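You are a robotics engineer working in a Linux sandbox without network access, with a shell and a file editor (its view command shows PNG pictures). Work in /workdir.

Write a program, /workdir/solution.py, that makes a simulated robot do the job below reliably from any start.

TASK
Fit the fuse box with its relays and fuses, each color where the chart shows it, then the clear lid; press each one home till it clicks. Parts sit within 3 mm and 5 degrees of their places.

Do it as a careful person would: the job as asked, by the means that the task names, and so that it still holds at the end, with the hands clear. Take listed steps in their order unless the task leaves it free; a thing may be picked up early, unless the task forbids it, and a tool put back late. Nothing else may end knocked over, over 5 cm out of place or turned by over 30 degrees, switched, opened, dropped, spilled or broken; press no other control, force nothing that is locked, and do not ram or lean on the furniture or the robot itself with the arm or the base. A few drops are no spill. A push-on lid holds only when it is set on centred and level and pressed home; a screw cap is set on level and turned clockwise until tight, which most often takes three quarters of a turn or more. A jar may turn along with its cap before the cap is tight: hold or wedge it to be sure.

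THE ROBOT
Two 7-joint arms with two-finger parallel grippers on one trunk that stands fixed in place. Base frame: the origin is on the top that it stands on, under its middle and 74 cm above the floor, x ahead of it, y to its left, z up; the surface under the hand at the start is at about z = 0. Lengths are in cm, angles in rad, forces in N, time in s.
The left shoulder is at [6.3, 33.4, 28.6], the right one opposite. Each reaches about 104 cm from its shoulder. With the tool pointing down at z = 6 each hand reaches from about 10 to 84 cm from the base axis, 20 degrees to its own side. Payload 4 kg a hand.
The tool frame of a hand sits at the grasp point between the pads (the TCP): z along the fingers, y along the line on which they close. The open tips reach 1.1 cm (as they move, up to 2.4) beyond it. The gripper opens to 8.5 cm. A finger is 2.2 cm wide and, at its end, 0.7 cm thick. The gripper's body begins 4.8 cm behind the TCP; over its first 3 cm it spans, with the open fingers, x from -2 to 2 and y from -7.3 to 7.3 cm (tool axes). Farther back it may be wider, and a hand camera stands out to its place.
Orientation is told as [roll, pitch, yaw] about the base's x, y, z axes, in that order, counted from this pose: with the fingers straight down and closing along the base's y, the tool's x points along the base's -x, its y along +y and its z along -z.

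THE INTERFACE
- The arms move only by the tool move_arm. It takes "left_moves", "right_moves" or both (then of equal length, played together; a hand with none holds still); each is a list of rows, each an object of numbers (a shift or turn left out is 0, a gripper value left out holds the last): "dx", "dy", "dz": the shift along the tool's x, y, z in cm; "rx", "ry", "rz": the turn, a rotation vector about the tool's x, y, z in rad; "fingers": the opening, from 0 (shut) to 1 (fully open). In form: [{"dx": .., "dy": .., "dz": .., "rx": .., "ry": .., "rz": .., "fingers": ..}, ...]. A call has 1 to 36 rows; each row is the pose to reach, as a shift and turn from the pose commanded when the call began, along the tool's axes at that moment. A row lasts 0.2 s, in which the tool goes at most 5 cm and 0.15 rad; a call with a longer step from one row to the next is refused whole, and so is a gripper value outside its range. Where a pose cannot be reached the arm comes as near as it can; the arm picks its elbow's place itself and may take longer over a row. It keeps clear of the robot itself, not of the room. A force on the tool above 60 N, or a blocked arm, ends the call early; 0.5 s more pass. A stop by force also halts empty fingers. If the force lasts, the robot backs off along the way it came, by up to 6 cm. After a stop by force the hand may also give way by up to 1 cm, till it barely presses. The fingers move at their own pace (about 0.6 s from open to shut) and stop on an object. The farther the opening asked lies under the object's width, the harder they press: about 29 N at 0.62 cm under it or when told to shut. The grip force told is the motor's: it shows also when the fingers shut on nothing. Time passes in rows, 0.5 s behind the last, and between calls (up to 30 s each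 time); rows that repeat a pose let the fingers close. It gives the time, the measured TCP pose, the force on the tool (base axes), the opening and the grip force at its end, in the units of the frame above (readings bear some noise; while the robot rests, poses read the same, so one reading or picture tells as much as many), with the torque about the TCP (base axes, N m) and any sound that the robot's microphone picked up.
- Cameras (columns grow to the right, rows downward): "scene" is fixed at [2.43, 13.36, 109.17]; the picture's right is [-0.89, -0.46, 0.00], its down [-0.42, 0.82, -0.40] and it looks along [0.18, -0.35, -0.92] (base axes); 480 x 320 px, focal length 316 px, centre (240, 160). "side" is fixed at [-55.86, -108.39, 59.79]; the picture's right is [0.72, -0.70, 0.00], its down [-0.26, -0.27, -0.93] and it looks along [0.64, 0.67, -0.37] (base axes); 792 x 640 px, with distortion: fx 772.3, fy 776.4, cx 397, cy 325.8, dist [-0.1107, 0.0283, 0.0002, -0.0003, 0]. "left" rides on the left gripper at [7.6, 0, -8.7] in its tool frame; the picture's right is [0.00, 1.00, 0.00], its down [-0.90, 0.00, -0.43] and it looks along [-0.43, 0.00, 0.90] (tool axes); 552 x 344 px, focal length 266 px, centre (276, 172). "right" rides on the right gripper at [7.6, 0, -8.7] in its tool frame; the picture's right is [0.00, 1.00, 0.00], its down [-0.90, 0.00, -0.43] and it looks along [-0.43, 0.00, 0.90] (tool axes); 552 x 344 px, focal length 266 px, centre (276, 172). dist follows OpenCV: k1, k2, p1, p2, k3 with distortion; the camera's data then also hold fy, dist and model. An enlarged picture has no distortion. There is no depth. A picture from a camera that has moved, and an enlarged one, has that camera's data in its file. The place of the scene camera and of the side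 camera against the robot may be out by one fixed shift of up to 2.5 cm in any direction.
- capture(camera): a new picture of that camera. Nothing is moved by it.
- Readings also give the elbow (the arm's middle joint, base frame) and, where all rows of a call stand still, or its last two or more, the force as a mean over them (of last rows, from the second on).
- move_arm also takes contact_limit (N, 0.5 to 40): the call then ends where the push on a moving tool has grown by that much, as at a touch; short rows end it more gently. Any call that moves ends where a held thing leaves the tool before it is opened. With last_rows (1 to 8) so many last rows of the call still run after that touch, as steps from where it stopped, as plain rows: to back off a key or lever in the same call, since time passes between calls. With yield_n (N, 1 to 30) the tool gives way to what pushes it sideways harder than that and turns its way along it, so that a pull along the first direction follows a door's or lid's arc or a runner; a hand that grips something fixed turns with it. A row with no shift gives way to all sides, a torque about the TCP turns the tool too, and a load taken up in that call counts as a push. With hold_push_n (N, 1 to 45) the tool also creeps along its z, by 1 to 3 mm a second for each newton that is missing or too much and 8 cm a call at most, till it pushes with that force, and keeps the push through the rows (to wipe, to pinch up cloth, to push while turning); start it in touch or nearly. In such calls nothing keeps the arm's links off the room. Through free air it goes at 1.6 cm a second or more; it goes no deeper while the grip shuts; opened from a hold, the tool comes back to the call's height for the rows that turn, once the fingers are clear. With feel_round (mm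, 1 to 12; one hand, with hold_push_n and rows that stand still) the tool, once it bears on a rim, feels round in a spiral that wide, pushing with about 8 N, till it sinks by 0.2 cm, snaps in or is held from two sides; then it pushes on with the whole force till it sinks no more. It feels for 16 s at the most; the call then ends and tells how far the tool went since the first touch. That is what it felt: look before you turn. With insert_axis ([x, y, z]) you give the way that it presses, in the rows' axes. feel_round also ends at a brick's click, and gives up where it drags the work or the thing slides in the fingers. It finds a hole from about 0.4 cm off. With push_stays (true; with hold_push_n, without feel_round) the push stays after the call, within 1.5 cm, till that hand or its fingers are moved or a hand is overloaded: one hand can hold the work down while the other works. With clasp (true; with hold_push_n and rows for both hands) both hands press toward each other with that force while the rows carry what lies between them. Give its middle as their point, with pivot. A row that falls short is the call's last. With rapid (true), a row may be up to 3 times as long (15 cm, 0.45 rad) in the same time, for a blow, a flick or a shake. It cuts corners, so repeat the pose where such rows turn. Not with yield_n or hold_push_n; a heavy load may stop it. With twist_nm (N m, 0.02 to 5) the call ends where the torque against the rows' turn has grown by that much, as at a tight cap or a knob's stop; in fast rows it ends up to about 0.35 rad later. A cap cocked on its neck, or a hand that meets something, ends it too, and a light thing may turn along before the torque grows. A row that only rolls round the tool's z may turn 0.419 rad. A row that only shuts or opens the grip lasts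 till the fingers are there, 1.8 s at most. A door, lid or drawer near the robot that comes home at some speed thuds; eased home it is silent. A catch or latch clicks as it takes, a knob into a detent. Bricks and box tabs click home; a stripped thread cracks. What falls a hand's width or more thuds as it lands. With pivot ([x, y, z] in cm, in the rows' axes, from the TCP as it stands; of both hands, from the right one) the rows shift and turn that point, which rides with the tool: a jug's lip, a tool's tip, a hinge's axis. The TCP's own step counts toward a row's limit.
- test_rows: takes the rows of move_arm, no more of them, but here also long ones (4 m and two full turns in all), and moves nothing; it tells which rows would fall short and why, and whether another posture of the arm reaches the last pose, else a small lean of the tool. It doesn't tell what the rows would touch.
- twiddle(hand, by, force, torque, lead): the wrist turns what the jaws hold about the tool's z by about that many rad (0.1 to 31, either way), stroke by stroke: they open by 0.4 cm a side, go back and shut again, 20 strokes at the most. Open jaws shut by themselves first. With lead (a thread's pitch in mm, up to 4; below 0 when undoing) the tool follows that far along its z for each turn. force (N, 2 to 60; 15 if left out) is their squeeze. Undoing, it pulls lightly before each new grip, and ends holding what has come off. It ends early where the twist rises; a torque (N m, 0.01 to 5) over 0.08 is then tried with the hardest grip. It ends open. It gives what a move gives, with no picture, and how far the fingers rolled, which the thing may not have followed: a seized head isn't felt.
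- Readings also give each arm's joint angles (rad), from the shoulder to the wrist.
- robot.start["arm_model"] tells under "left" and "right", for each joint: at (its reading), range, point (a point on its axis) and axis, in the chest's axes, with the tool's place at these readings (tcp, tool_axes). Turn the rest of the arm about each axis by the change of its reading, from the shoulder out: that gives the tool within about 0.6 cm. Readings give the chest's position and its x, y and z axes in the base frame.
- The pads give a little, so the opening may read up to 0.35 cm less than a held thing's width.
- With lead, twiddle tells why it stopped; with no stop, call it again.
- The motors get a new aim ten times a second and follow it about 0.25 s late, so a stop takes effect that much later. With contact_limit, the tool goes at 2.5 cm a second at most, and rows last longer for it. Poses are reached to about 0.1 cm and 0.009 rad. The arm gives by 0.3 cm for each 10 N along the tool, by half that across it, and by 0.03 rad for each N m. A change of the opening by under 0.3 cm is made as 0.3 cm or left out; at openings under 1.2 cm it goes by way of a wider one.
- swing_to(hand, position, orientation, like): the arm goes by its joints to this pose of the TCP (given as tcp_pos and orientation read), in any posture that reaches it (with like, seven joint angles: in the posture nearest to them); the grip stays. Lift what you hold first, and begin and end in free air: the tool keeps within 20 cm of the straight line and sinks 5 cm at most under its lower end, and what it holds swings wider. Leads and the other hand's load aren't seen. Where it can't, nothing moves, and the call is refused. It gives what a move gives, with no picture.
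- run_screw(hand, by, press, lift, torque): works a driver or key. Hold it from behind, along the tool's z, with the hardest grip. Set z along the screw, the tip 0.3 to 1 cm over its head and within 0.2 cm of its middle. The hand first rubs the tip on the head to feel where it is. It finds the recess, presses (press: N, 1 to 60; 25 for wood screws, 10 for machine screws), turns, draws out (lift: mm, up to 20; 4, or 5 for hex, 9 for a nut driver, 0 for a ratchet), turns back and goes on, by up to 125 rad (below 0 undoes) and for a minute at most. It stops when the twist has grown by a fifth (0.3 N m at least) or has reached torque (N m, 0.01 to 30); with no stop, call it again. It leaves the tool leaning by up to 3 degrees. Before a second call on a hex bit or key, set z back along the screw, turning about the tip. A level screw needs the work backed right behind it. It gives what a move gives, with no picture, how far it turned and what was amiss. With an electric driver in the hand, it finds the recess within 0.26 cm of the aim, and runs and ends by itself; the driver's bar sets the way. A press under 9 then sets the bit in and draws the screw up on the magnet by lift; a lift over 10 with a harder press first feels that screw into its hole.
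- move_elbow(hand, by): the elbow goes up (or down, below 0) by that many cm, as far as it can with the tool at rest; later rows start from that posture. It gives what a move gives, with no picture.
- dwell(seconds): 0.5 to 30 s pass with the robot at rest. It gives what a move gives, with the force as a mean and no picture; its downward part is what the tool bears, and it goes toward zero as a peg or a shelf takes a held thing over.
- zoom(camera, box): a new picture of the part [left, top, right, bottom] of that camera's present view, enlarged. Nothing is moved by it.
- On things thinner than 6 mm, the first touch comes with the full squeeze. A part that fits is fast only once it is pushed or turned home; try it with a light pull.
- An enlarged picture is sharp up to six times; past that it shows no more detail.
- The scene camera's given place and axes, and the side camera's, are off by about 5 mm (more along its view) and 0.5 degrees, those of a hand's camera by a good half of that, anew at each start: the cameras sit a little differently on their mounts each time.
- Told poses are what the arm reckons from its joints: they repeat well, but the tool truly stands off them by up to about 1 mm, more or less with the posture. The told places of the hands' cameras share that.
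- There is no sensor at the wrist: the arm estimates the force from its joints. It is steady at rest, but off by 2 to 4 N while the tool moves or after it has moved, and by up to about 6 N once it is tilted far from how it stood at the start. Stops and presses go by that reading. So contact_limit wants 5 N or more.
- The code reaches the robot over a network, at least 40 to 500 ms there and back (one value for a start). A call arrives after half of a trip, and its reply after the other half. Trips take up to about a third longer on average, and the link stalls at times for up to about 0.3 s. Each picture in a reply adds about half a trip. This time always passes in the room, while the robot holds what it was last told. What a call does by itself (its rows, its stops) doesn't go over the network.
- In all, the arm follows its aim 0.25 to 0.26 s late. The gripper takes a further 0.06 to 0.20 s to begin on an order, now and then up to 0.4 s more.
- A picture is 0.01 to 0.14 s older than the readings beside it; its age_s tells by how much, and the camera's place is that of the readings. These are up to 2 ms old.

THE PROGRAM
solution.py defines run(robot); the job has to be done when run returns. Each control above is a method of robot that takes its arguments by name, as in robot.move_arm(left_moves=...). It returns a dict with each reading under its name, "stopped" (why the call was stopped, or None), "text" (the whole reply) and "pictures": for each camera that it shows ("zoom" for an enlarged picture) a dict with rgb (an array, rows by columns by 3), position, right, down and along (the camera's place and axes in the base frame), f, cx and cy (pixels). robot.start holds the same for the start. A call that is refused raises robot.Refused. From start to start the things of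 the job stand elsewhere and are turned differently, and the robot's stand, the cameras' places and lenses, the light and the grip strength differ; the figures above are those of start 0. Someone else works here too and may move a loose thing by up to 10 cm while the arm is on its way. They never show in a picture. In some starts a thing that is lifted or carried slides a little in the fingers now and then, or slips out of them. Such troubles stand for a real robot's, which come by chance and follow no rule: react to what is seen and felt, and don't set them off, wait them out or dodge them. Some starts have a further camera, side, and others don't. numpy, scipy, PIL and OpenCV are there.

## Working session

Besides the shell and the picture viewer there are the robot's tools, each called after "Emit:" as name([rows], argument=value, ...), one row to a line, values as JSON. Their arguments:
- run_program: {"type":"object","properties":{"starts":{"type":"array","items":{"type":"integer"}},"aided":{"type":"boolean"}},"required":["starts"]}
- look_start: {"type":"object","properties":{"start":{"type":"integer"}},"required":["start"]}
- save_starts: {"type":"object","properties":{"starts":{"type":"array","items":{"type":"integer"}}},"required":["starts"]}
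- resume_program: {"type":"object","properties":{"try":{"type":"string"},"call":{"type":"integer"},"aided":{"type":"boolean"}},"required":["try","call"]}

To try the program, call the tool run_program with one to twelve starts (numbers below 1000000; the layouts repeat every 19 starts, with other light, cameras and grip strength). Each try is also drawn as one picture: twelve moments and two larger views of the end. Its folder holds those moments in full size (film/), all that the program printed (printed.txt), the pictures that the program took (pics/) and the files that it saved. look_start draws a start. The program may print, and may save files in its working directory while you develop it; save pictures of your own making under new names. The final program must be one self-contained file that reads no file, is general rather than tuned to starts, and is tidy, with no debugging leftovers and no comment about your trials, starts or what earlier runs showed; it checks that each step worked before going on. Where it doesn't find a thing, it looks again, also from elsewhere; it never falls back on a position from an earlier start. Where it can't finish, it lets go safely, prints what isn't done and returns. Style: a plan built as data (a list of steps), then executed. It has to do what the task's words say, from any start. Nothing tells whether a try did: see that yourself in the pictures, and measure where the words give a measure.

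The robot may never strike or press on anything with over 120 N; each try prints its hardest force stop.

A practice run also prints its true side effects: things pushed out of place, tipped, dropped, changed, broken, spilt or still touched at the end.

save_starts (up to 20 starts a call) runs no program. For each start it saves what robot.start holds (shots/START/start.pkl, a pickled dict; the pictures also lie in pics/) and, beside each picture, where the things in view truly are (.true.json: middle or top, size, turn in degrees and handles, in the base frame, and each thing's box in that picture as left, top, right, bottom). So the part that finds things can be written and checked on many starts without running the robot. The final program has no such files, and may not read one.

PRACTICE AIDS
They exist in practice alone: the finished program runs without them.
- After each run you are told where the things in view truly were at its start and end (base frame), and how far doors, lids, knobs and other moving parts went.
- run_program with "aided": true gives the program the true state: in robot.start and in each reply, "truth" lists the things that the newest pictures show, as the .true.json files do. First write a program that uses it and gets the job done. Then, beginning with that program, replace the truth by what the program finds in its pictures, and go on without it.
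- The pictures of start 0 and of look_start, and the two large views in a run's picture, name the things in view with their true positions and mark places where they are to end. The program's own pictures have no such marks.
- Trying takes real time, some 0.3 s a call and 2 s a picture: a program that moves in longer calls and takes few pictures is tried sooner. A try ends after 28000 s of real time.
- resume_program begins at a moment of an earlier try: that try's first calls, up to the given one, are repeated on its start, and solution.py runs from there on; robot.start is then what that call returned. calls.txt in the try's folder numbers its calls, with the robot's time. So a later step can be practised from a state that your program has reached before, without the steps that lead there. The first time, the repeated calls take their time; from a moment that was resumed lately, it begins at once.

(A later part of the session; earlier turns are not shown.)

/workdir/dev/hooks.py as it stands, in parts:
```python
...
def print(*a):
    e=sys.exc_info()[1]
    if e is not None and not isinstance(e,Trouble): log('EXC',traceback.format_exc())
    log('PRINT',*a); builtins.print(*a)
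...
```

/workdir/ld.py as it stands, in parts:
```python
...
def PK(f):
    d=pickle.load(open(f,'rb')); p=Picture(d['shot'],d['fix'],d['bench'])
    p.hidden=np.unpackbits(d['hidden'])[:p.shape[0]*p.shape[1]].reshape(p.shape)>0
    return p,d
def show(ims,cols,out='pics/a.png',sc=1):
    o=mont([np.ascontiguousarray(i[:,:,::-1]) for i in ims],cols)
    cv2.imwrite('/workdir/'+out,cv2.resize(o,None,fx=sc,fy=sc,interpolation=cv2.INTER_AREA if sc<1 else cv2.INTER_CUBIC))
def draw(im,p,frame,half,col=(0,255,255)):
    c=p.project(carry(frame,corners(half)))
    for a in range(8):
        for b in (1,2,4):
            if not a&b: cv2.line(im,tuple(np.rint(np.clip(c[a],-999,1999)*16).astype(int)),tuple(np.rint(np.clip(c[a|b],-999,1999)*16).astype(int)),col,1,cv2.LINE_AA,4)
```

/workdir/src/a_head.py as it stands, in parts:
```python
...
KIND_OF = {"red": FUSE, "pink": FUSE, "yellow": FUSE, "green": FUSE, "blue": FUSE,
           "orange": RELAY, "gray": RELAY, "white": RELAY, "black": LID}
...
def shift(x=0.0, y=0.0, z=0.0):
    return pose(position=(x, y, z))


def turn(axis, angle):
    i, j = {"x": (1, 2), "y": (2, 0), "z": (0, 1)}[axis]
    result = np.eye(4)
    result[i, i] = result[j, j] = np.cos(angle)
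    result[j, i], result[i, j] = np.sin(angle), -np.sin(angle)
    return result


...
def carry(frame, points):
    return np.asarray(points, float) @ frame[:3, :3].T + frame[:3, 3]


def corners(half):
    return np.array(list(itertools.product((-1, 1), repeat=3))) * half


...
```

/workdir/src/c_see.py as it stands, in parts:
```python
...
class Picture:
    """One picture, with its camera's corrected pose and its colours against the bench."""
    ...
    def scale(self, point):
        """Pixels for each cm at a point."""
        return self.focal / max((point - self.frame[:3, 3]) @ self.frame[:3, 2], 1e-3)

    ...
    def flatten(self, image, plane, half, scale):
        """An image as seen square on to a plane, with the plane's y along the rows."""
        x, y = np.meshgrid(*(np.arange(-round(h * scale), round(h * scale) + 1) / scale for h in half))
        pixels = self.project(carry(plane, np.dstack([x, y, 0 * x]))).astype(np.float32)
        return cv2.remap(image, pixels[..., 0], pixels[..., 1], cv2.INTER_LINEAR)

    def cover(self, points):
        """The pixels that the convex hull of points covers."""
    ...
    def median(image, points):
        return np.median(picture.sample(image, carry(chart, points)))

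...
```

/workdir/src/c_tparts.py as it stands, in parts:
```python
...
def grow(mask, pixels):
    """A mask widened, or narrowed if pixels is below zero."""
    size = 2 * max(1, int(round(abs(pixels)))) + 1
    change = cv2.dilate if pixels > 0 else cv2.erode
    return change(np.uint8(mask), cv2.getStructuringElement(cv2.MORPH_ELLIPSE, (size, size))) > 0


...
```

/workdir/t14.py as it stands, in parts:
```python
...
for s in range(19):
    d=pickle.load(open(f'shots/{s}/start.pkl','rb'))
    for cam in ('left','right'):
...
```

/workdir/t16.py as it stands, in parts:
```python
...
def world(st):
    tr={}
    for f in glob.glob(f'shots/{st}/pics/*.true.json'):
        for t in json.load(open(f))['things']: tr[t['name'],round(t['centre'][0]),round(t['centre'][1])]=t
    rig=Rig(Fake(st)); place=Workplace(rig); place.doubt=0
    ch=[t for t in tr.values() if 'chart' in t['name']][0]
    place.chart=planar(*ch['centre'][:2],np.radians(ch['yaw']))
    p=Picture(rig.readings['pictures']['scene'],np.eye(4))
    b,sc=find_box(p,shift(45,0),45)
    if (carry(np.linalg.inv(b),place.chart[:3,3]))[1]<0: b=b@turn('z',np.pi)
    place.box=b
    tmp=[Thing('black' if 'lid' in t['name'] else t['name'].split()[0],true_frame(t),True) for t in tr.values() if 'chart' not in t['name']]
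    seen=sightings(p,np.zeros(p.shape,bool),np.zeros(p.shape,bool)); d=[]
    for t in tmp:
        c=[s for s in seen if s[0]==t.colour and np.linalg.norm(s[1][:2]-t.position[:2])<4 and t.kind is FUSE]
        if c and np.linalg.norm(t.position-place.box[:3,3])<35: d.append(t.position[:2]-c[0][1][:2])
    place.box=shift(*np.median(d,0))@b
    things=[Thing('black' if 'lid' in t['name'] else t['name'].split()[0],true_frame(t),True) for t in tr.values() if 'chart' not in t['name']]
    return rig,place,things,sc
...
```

View /workdir/pics/a.png

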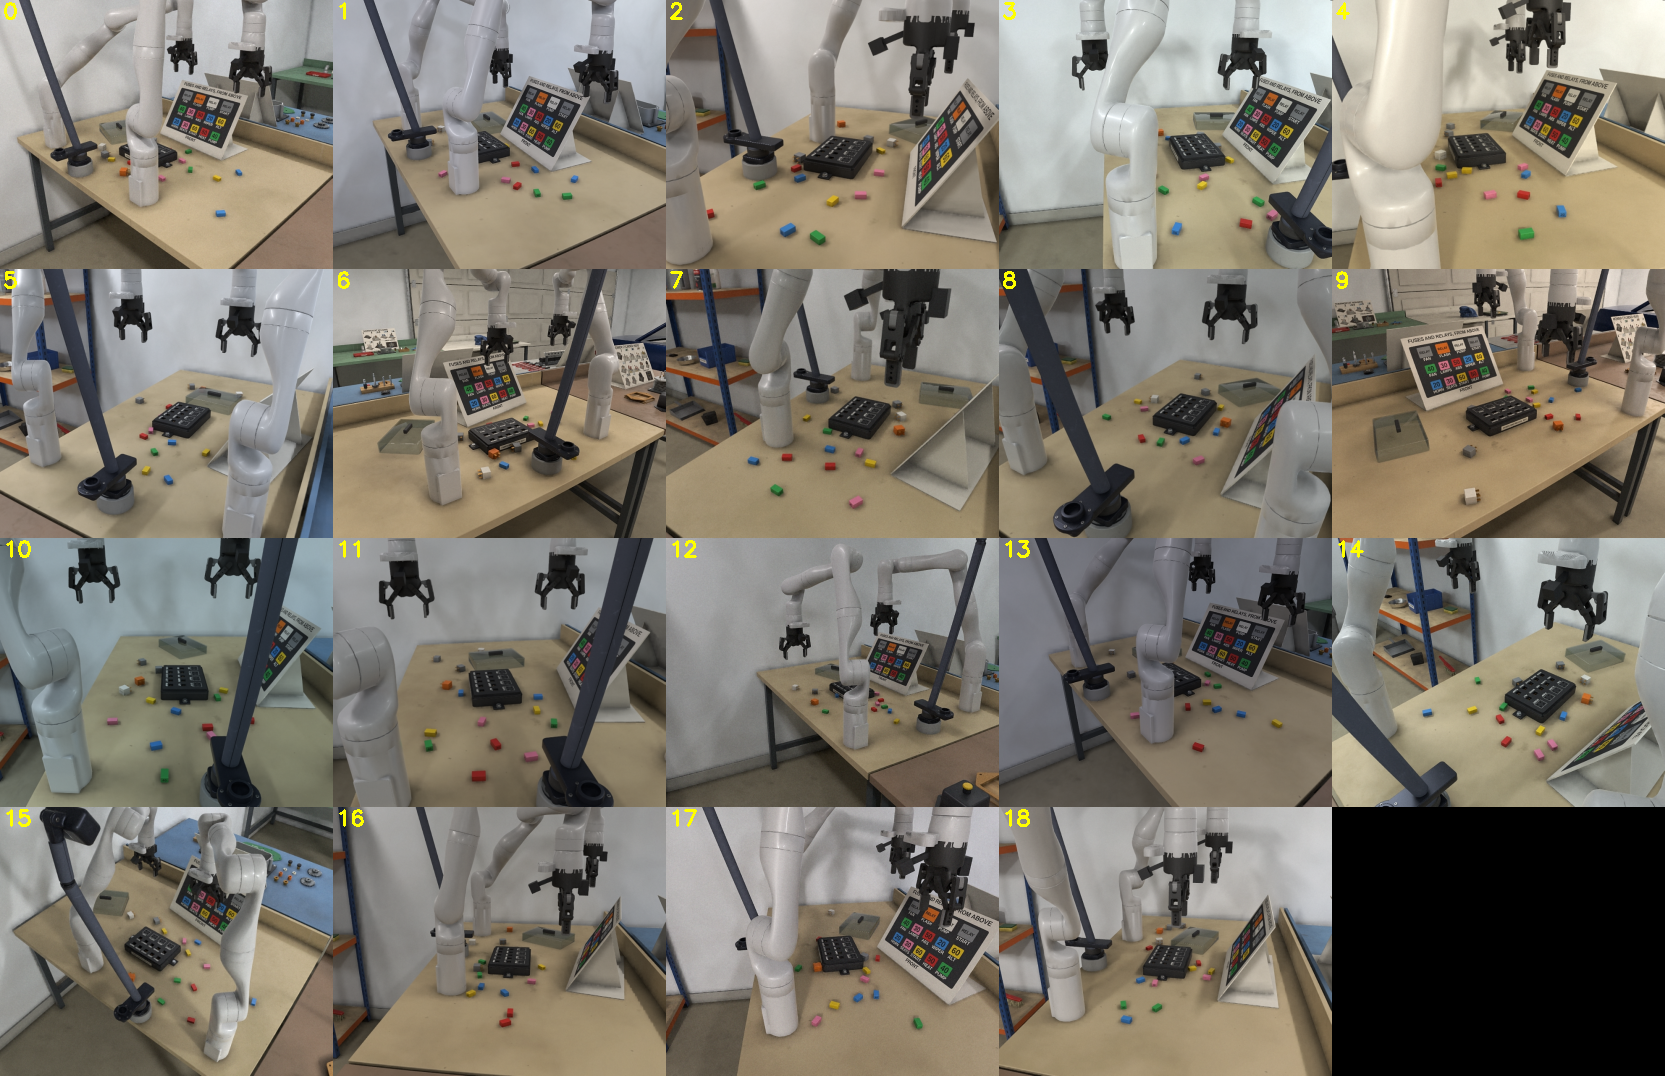

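View /workdir/pics/b.png

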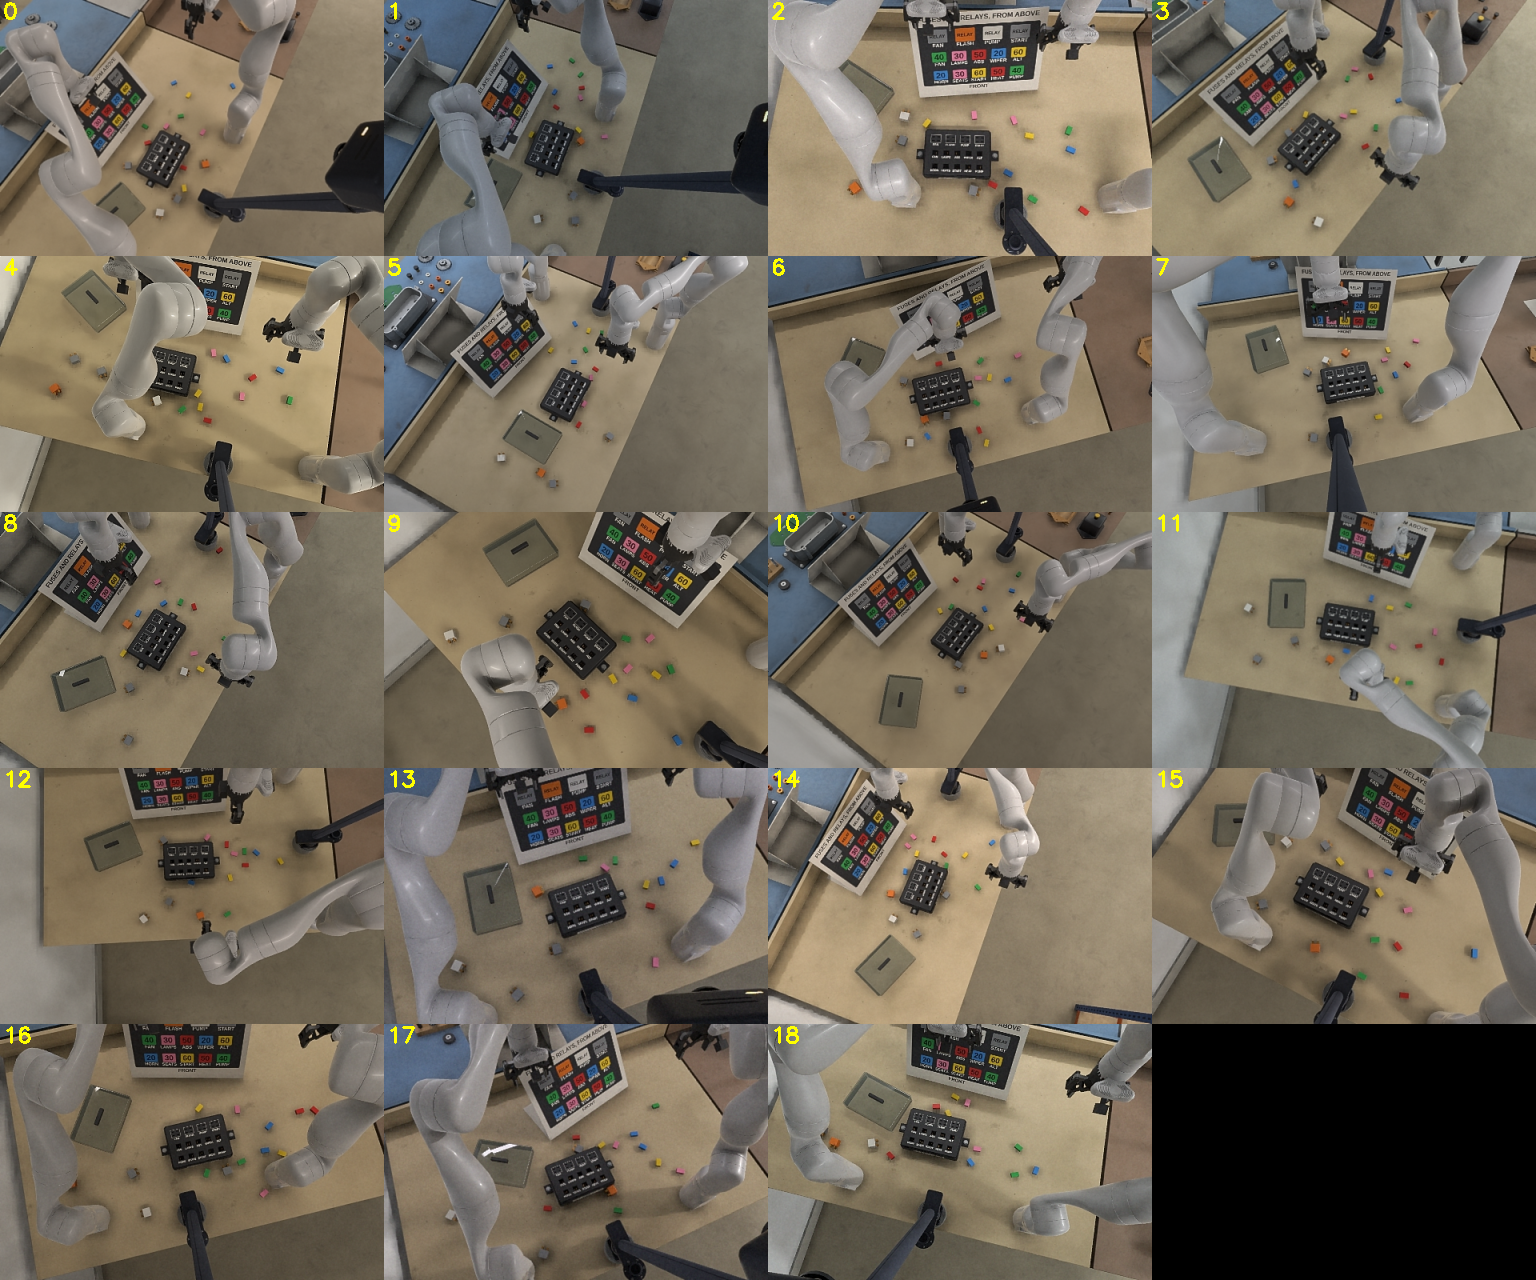

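```bash
cd /workdir && cat > t26.py <<'EOF'
from t16 import *
ims=[]
for s in range(19):
    st=pickle.load(open(f'shots/{s}/start.pkl','rb'))
    out=None
    for cam in ('scene','side'):
        p=Picture(st['pictures'][cam],np.eye(4))
        plane=shift(55,0,0)@turn('z',-np.pi/2)@turn('x',np.pi)
        f=p.flatten(p.rgb,plane,(110,85),1.7)
        out=f if out is None else np.where((out.sum(2)==0)[...,None],f,out)
    def px(x,y): return (int((110-y)*1.7),int((140-x)*1.7))
    out=np.ascontiguousarray(out)
    for v in range(-100,101,20): cv2.line(out,px(-30,v),px(-26,v),(255,255,0)); cv2.circle(out,px(0,v),1,(255,0,0),-1); cv2.circle(out,px(40,v),1,(255,0,0),-1)
    for v in range(0,141,20): cv2.circle(out,px(v,0),1,(255,0,0),-1)
    cv2.putText(out,str(s),(3,18),0,.7,(255,255,0),2); ims.append(out)
show(ims,4)
EOF
python t26.py
```

```text
(no output)
```

View /workdir/pics/a.png

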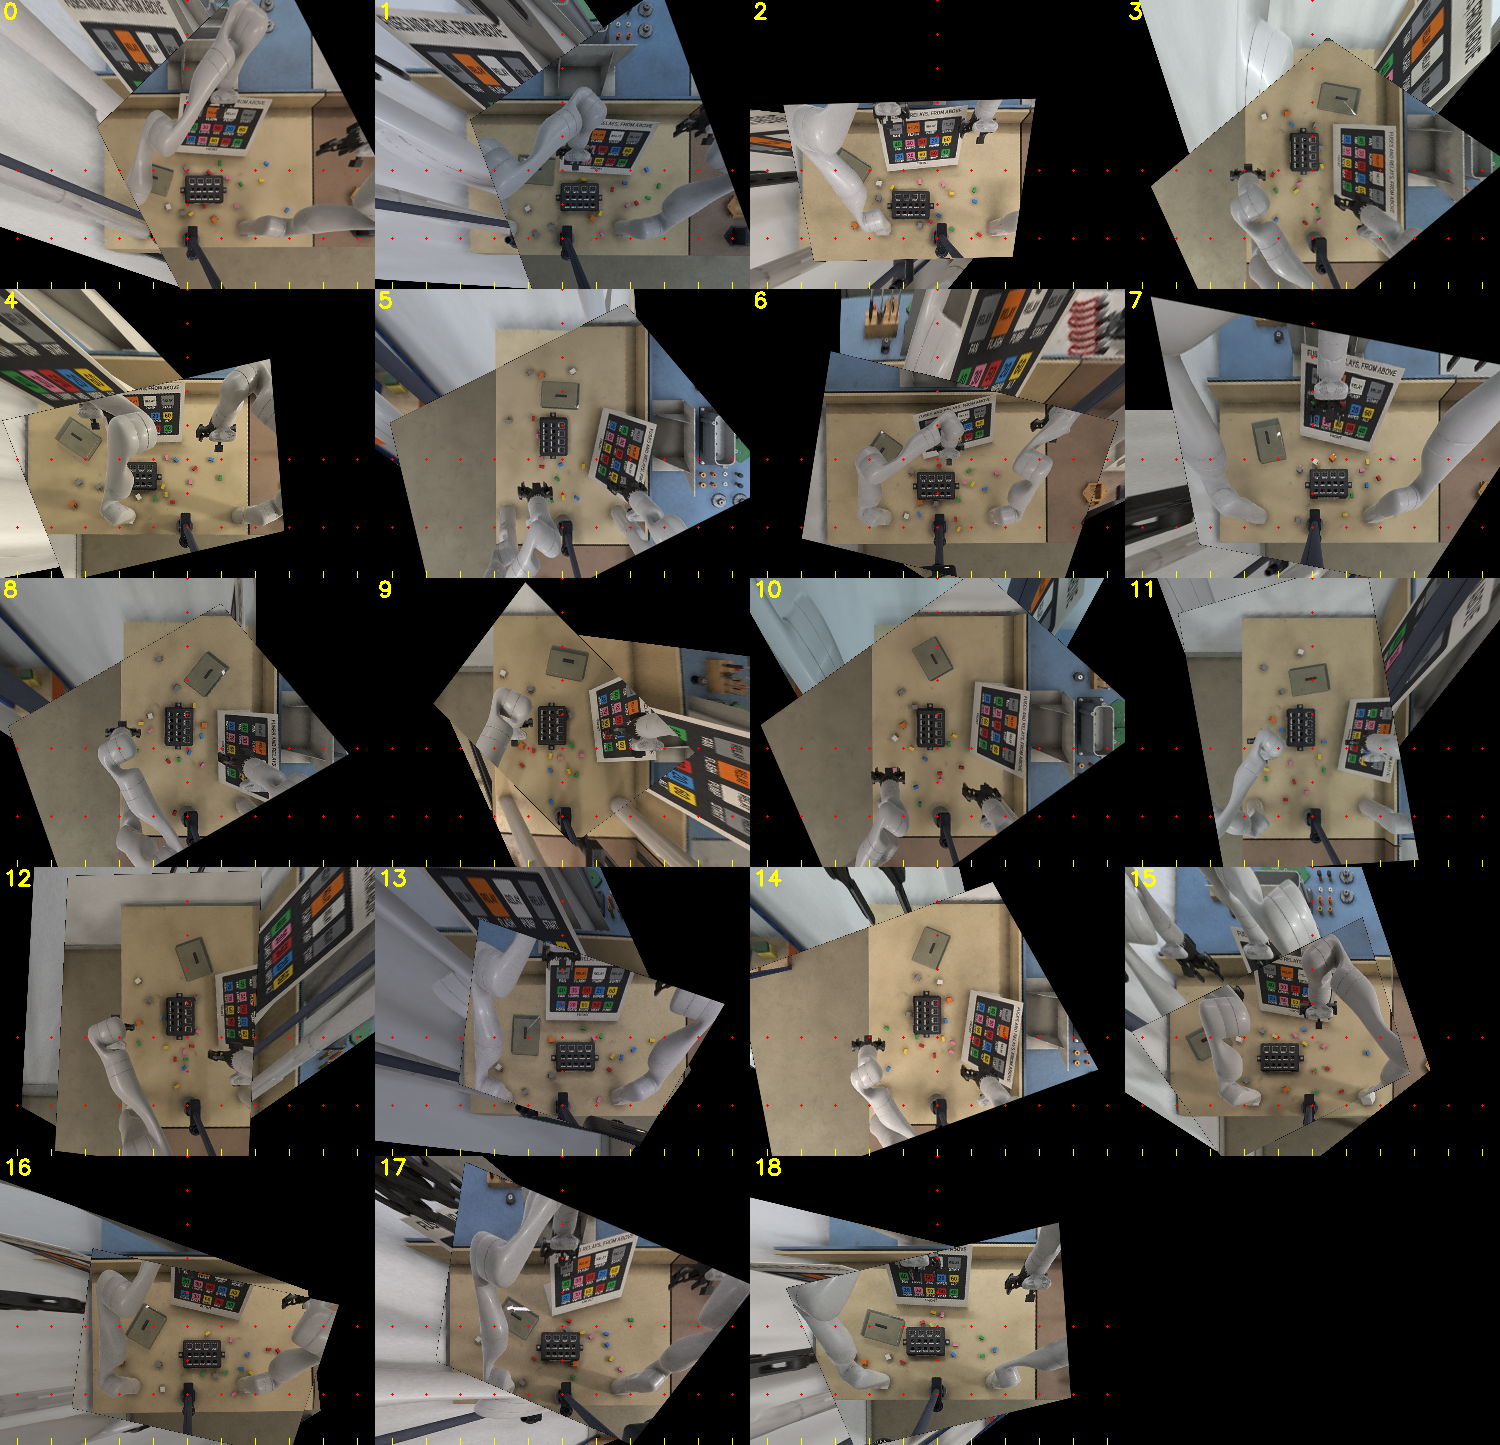

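```bash
cd /workdir; cut -c1-190 runs/015_start4/log.txt | grep -v "lower 8\|lower 5\|heard snap\|sank and\|  note" | awk '/STEP fit socket 3/{f=1} f' | head -32;  cut -c1-190 runs/015_start4/log.txt | grep -v "heard snap\|sank and\|  note" | awk '/STEP fit socket 14/{f=1} f' | head -14; ls runs/015_start*/face*.pkl | tr '\n' ' '
```

```text
[324 508s 356r] STEP fit socket 3
[327 512s 359r]   measure white fit=0.47 certain=True | true white relay d=[-0.01  0.02  0.  ] zz=1.000 xx=1.000 tilt=90
[327 512s 360r] MOVE white relay [17.09 26.58  1.2 ] right -> [30.   6.   1.2] side cost 5.3 slant 0.00 w 3.0
[333 534s 370r]   measure white fit=0.56 certain=True | true white relay d=[0.01 0.05 0.  ] zz=1.000 xx=1.000 tilt=90
[340 546s 377r] PRINT fit socket 3: the right hand did not get there: it fell short
[341 548s 378r] PRINT fit socket 3: the right hand did not get there: it fell short
[344 550s 381r] PRINT fit socket 3: the right hand did not get there: it fell short
[345 552s 382r] PRINT fit socket 3: the right hand did not get there: it fell short
[348 555s 385r] PRINT fit socket 3: the right hand did not get there: it fell short
[349 556s 386r] PRINT fit socket 3: the right hand did not get there: it fell short
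[352 559s 389r] PRINT fit socket 3: the right hand did not get there: it fell short
[353 560s 391r] PRINT fit socket 3: the right hand did not get there: it fell short
[353 560s 391r] STEP fit socket 4
[356 563s 393r] PRINT fit socket 4: the right hand did not get there: it fell short
[357 565s 394r] PRINT fit socket 4: the right hand did not get there: it fell short
[360 568s 397r] PRINT fit socket 4: the right hand did not get there: it fell short
[361 569s 398r] PRINT fit socket 4: the right hand did not get there: it fell short
[364 572s 401r] PRINT fit socket 4: the right hand did not get there: it fell short
[365 573s 402r] PRINT fit socket 4: the right hand did not get there: it fell short
[368 576s 405r] PRINT fit socket 4: the right hand did not get there: it fell short
[369 578s 406r] PRINT fit socket 4: the right hand did not get there: it fell short
[369 578s 406r] STEP fit socket 5
[372 581s 408r] PRINT fit socket 5: the right hand did not get there: it fell short
[373 582s 409r] PRINT fit socket 5: the right hand did not get there: it fell short
[376 585s 413r] PRINT fit socket 5: the right hand did not get there: it fell short
[377 586s 414r] PRINT fit socket 5: the right hand did not get there: it fell short
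[380 589s 416r] PRINT fit socket 5: the right hand did not get there: it fell short
[381 591s 417r] PRINT fit socket 5: the right hand did not get there: it fell short
[384 594s 420r] PRINT fit socket 5: the right hand did not get there: it fell short
[385 595s 421r] PRINT fit socket 5: the right hand did not get there: it fell short
[385 595s 421r] STEP fit socket 6
[388 598s 424r] PRINT fit socket 6: the right hand did not get there: it fell short
[753 1318s 922r] STEP fit socket 14
[756 1320s 925r]   measure green fit=0.67 certain=True | true green fuse d=[0.07 0.08 0.  ] zz=1.000 xx=1.000 tilt=90
[756 1320s 926r] MOVE green fuse [16.07 16.98  0.7 ] right -> [30.  -6.   0.7] side cost 4.7 slant 0.00 w 2.9
[760 1327s 930r]   measure green fit=0.75 certain=False | true green fuse d=[0.05 0.09 0.  ] zz=1.000 xx=1.000 tilt=90
[762 1330s 932r]   lower 8 h=0.01 calls=1
[764 1333s 934r] PRINT fit socket 14: the fingers did not close on the green fuse
[768 1338s 939r]   measure green fit=0.68 certain=True | true green fuse d=[0.04 0.05 0.  ] zz=1.000 xx=1.000 tilt=90
[768 1338s 940r] MOVE green fuse [16.14 16.95  0.7 ] right -> [30.  -6.   0.7] side cost 4.7 slant 0.00 w 2.9
[772 1345s 944r]   measure green fit=0.74 certain=False | true green fuse d=[0.01 0.1  0.  ] zz=1.000 xx=1.000 tilt=90
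[774 1348s 946r]   lower 8 h=-0.06 calls=1
[776 1351s 948r] PRINT fit socket 14: the fingers did not close on the green fuse
[780 1356s 953r]   measure green fit=0.66 certain=True | true green fuse d=[0.03 0.06 0.  ] zz=1.000 xx=1.000 tilt=90
[780 1356s 953r] MOVE green fuse [16.23 16.96  0.7 ] right -> [39.   9.   0.7] side cost 4.8 slant 0.00 w 2.9
[784 1363s 957r]   measure green fit=0.75 certain=False | true green fuse d=[-0.03  0.05  0.  ] zz=1.000 xx=1.000 tilt=90
runs/015_start4/face0168.pkl runs/015_start4/face0171.pkl runs/015_start4/face0174.pkl runs/015_start4/face0196.pkl runs/015_start4/face0221.pkl runs/015_start4/face0246.pkl runs/015_start4/face0296.pkl runs/015_start4/face0874.pkl runs/015_start4/face0883.pkl runs/015_start4/face0936.pkl runs/015_start4/face0939.pkl runs/015_start4/face0961.pkl runs/015_start4/face0964.pkl runs/015_start4/face0986.pkl runs/015_start4/face1011.pkl runs/015_start4/face1061.pkl runs/015_start4/face1086.pkl runs/015_start4/face1111.pkl 
```

```bash
cd /workdir && cat > t27.py <<'EOF'
from t16 import *
ims=[]
for f in sorted(glob.glob(sys.argv[1]))[:int(sys.argv[2])]:
    p,d=PK(f); im=p.rgb.copy(); fr=d['frame']; half=np.array(KIND_OF[d['colour']].half)
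    tops=carry(fr,corners(half)); face=grow(p.cover(tops[tops[:,2]>fr[2,3]]),-0.15*p.scale(fr[:3,3]))
    side=grow(p.cover(tops),-0.15*p.scale(fr[:3,3]))&~grow(face,0.3*p.scale(fr[:3,3]))
    t=f"{f[-8:-4]} {d['colour']} h{np.median(p.hue[face]):.0f} v{np.median(p.vivid[face]):.2f} l{np.median(p.light[face]):.2f} hid{p.hidden[face].mean():.1f}"
    if side.any(): t+=f" | h{np.median(p.hue[side]):.0f} v{np.median(p.vivid[side]):.2f}"
    print(t); draw(im,p,fr,half); im=cv2.resize(im,None,fx=.6,fy=.6,interpolation=cv2.INTER_AREA); cv2.putText(im,t[:12],(3,14),0,.5,(255,255,0),1); ims.append(im)
show(ims,4)
EOF
python t27.py 'runs/015_start*/face*.pkl' 12
```

```text
0168 orange h-59 v1.18 l-0.32 hid0.0 | h-49 v0.87
0171 orange h-61 v1.24 l-0.32 hid0.0 | h-47 v0.70
0174 orange h-60 v1.20 l-0.30 hid0.0 | h-55 v0.77
0196 orange h-61 v1.26 l-0.34 hid0.0 | h-51 v0.70
0221 orange h-61 v1.27 l-0.34 hid0.0 | h-51 v0.69
0246 orange h-61 v1.27 l-0.34 hid0.0 | h-51 v0.70
0296 orange h-61 v1.27 l-0.33 hid0.0 | h-50 v0.69
0874 orange h-61 v1.28 l-0.35 hid0.0 | h-48 v0.71
0883 orange h-60 v1.25 l-0.36 hid0.0 | h-53 v0.79
0936 orange h-61 v1.26 l-0.34 hid0.0 | h-51 v0.69
0939 orange h-60 v1.21 l-0.32 hid0.0 | h-52 v0.73
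0961 orange h-61 v1.26 l-0.34 hid0.0 | h-50 v0.69
```

View /workdir/pics/a.png

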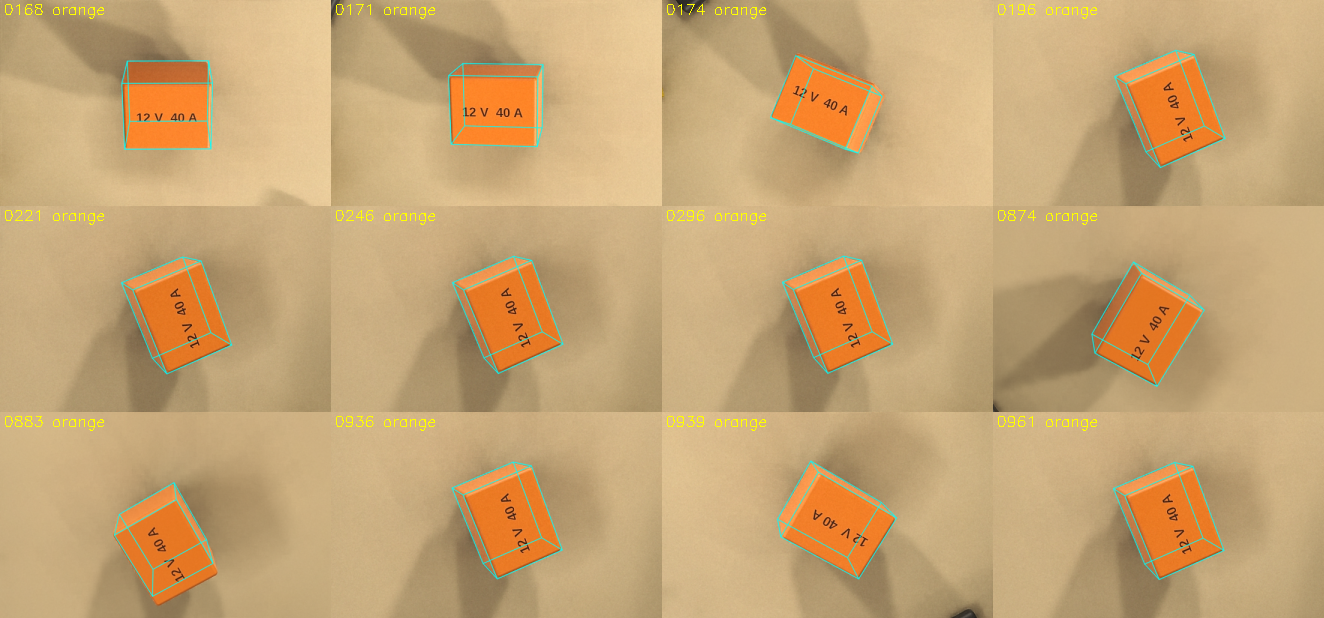

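```bash
cd /workdir && ls && wc -l src/*.py && cat mk && cat src/a_head.py
```

```text
both.sh
dev
ld.py
m.py
mk
mont.py
o1.txt
o2.txt
ov.py
ov.txt
pics
pk.py
runs
shots
solution.py
src
start0
t1.py
t10.py
t11.py
t12.py
t13.py
t14.py
t15.py
t16.py
t17.py
t18.py
t19.py
t2.py
t20.py
t21.py
t22.py
t23.py
t24.py
t25.py
t26.py
t27.py
t3.py
t4.py
t5.py
t6.py
t7.py
t8.py
t9.py
u.py
  115 src/a_head.py
  249 src/b_arm.py
  231 src/c_see.py
  219 src/c_tparts.py
  120 src/d_rig.py
  211 src/e_place.py
  201 src/f_survey.py
  194 src/g_plan.py
  131 src/h_work.py
  149 src/i_job.py
 1820 total
#!/bin/bash
cd /workdir; python3 - "$@" <<'P'
import sys,glob
parts=[open(f).read().strip('\n') for f in sorted(glob.glob('src/*.py'))+sys.argv[1:]]
open('solution.py','w').write('\n\n\n'.join(parts)+'\n')
P
python3 -c "import ast;ast.parse(open('/workdir/solution.py').read())"
"""Fit a fuse box with its relays and fuses as its chart shows, then close it with its lid.

The parts lie on their sides.  Each is taken with a slanted hand, stood upright on the
bench, taken again from above, set into its socket and pressed home.  Lengths are in cm,
angles in rad, forces in N; a pose is a 4 x 4 matrix in the base frame.
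"""
import heapq
import itertools
from collections import Counter, namedtuple
from contextlib import suppress
from dataclasses import dataclass, field
from functools import partial

import cv2
import numpy as np
from scipy.optimize import least_squares
from scipy.spatial.transform import Rotation

HANDS = ("left", "right")
UP = np.array([0.0, 0.0, 1.0])

# A part's frame lies in the middle of its body, x along its wide side, z toward its printed top.
# half: half sizes of the body; pins: their length below it; seat: height of the middle when home;
# grip: how far below its top the finger tips go.  The lid's body is its handle, with the tray as pins.
Kind = namedtuple("Kind", "name half pins seat grip")
DECK = 4.0
FUSE = Kind("fuse", (0.85, 0.7, 1.45), 0.0, DECK + 0.25, 1.25)
RELAY = Kind("relay", (1.5, 1.2, 1.275), 1.05, DECK + 1.3, 1.8)
LID = Kind("lid", (3.2, 0.6, 0.85), 4.1, 8.0, 1.35)
LID_HALF = (10.8, 7.8)
KIND_OF = {"red": FUSE, "pink": FUSE, "yellow": FUSE, "green": FUSE, "blue": FUSE,
           "orange": RELAY, "gray": RELAY, "white": RELAY, "black": LID}

# The box's frame lies on the bench under its middle, x along the rows, y toward the relays.
Socket = namedtuple("Socket", "kind x y")
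SOCKETS = ([Socket(RELAY, 4.8 * i - 7.2, 4.7) for i in range(4)]
           + [Socket(FUSE, 3.6 * i - 7.2, y) for y in (0.0, -4.4) for i in range(5)])
LID_SOCKET = Socket(LID, 0.0, 0.0)
BOX_HALF = (10.6, 7.6)
OUTLINE = (3.24, 2.68)
LABEL_DROP = {RELAY: 2.0, FUSE: 1.45}
LABEL_HEIGHT = 0.63

# The chart's face, and the drawing of the box on it.
CHART_HALF = (21.0, 15.0)
CHART_ROWS = {4.7: 7.95, 0.0: 0.7, -4.4: -6.3}
CHART_SCALE = 1.8


class Trouble(Exception):
    """A step did not go as meant; the job looks again and goes on from what it then sees."""


# ---------------------------------------------------------------------------- poses

def pose(rotation=np.eye(3), position=(0.0, 0.0, 0.0)):
    result = np.eye(4)
    result[:3, :3], result[:3, 3] = rotation, position
    return result


def shift(x=0.0, y=0.0, z=0.0):
    return pose(position=(x, y, z))


def turn(axis, angle):
    i, j = {"x": (1, 2), "y": (2, 0), "z": (0, 1)}[axis]
    result = np.eye(4)
    result[i, i] = result[j, j] = np.cos(angle)
    result[j, i], result[i, j] = np.sin(angle), -np.sin(angle)
    return result


def planar(x, y, yaw, z=0.0):
    return shift(x, y, z) @ turn("z", yaw)


def nudge(six):
    """The pose of a shift and a rotation vector."""
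    return pose(Rotation.from_rotvec(six[3:]).as_matrix(), six[:3])


def difference(start, end):
    """The shift and rotation vector that lead from one pose to another, in the first one's axes."""
    step = np.linalg.inv(start) @ end
    return np.concatenate([step[:3, 3], Rotation.from_matrix(step[:3, :3]).as_rotvec()])


def carry(frame, points):
    return np.asarray(points, float) @ frame[:3, :3].T + frame[:3, 3]


def corners(half):
    return np.array(list(itertools.product((-1, 1), repeat=3))) * half


def heading(frame):
    return np.arctan2(frame[1, 0], frame[0, 0])


def apart(first, second):
    """The distance over the bench between two poses."""
    return np.linalg.norm(first[:2, 3] - second[:2, 3])


def wrap(angle):
    return (angle + np.pi) % (2 * np.pi) - np.pi


def unit(vectors):
    return vectors / np.linalg.norm(vectors, axis=-1, keepdims=True)


DOWN = turn("y", np.pi)
CHART_FACE = shift(0, -9.75, 0.6) @ turn("x", np.pi / 3) @ shift(y=CHART_HALF[1])
```

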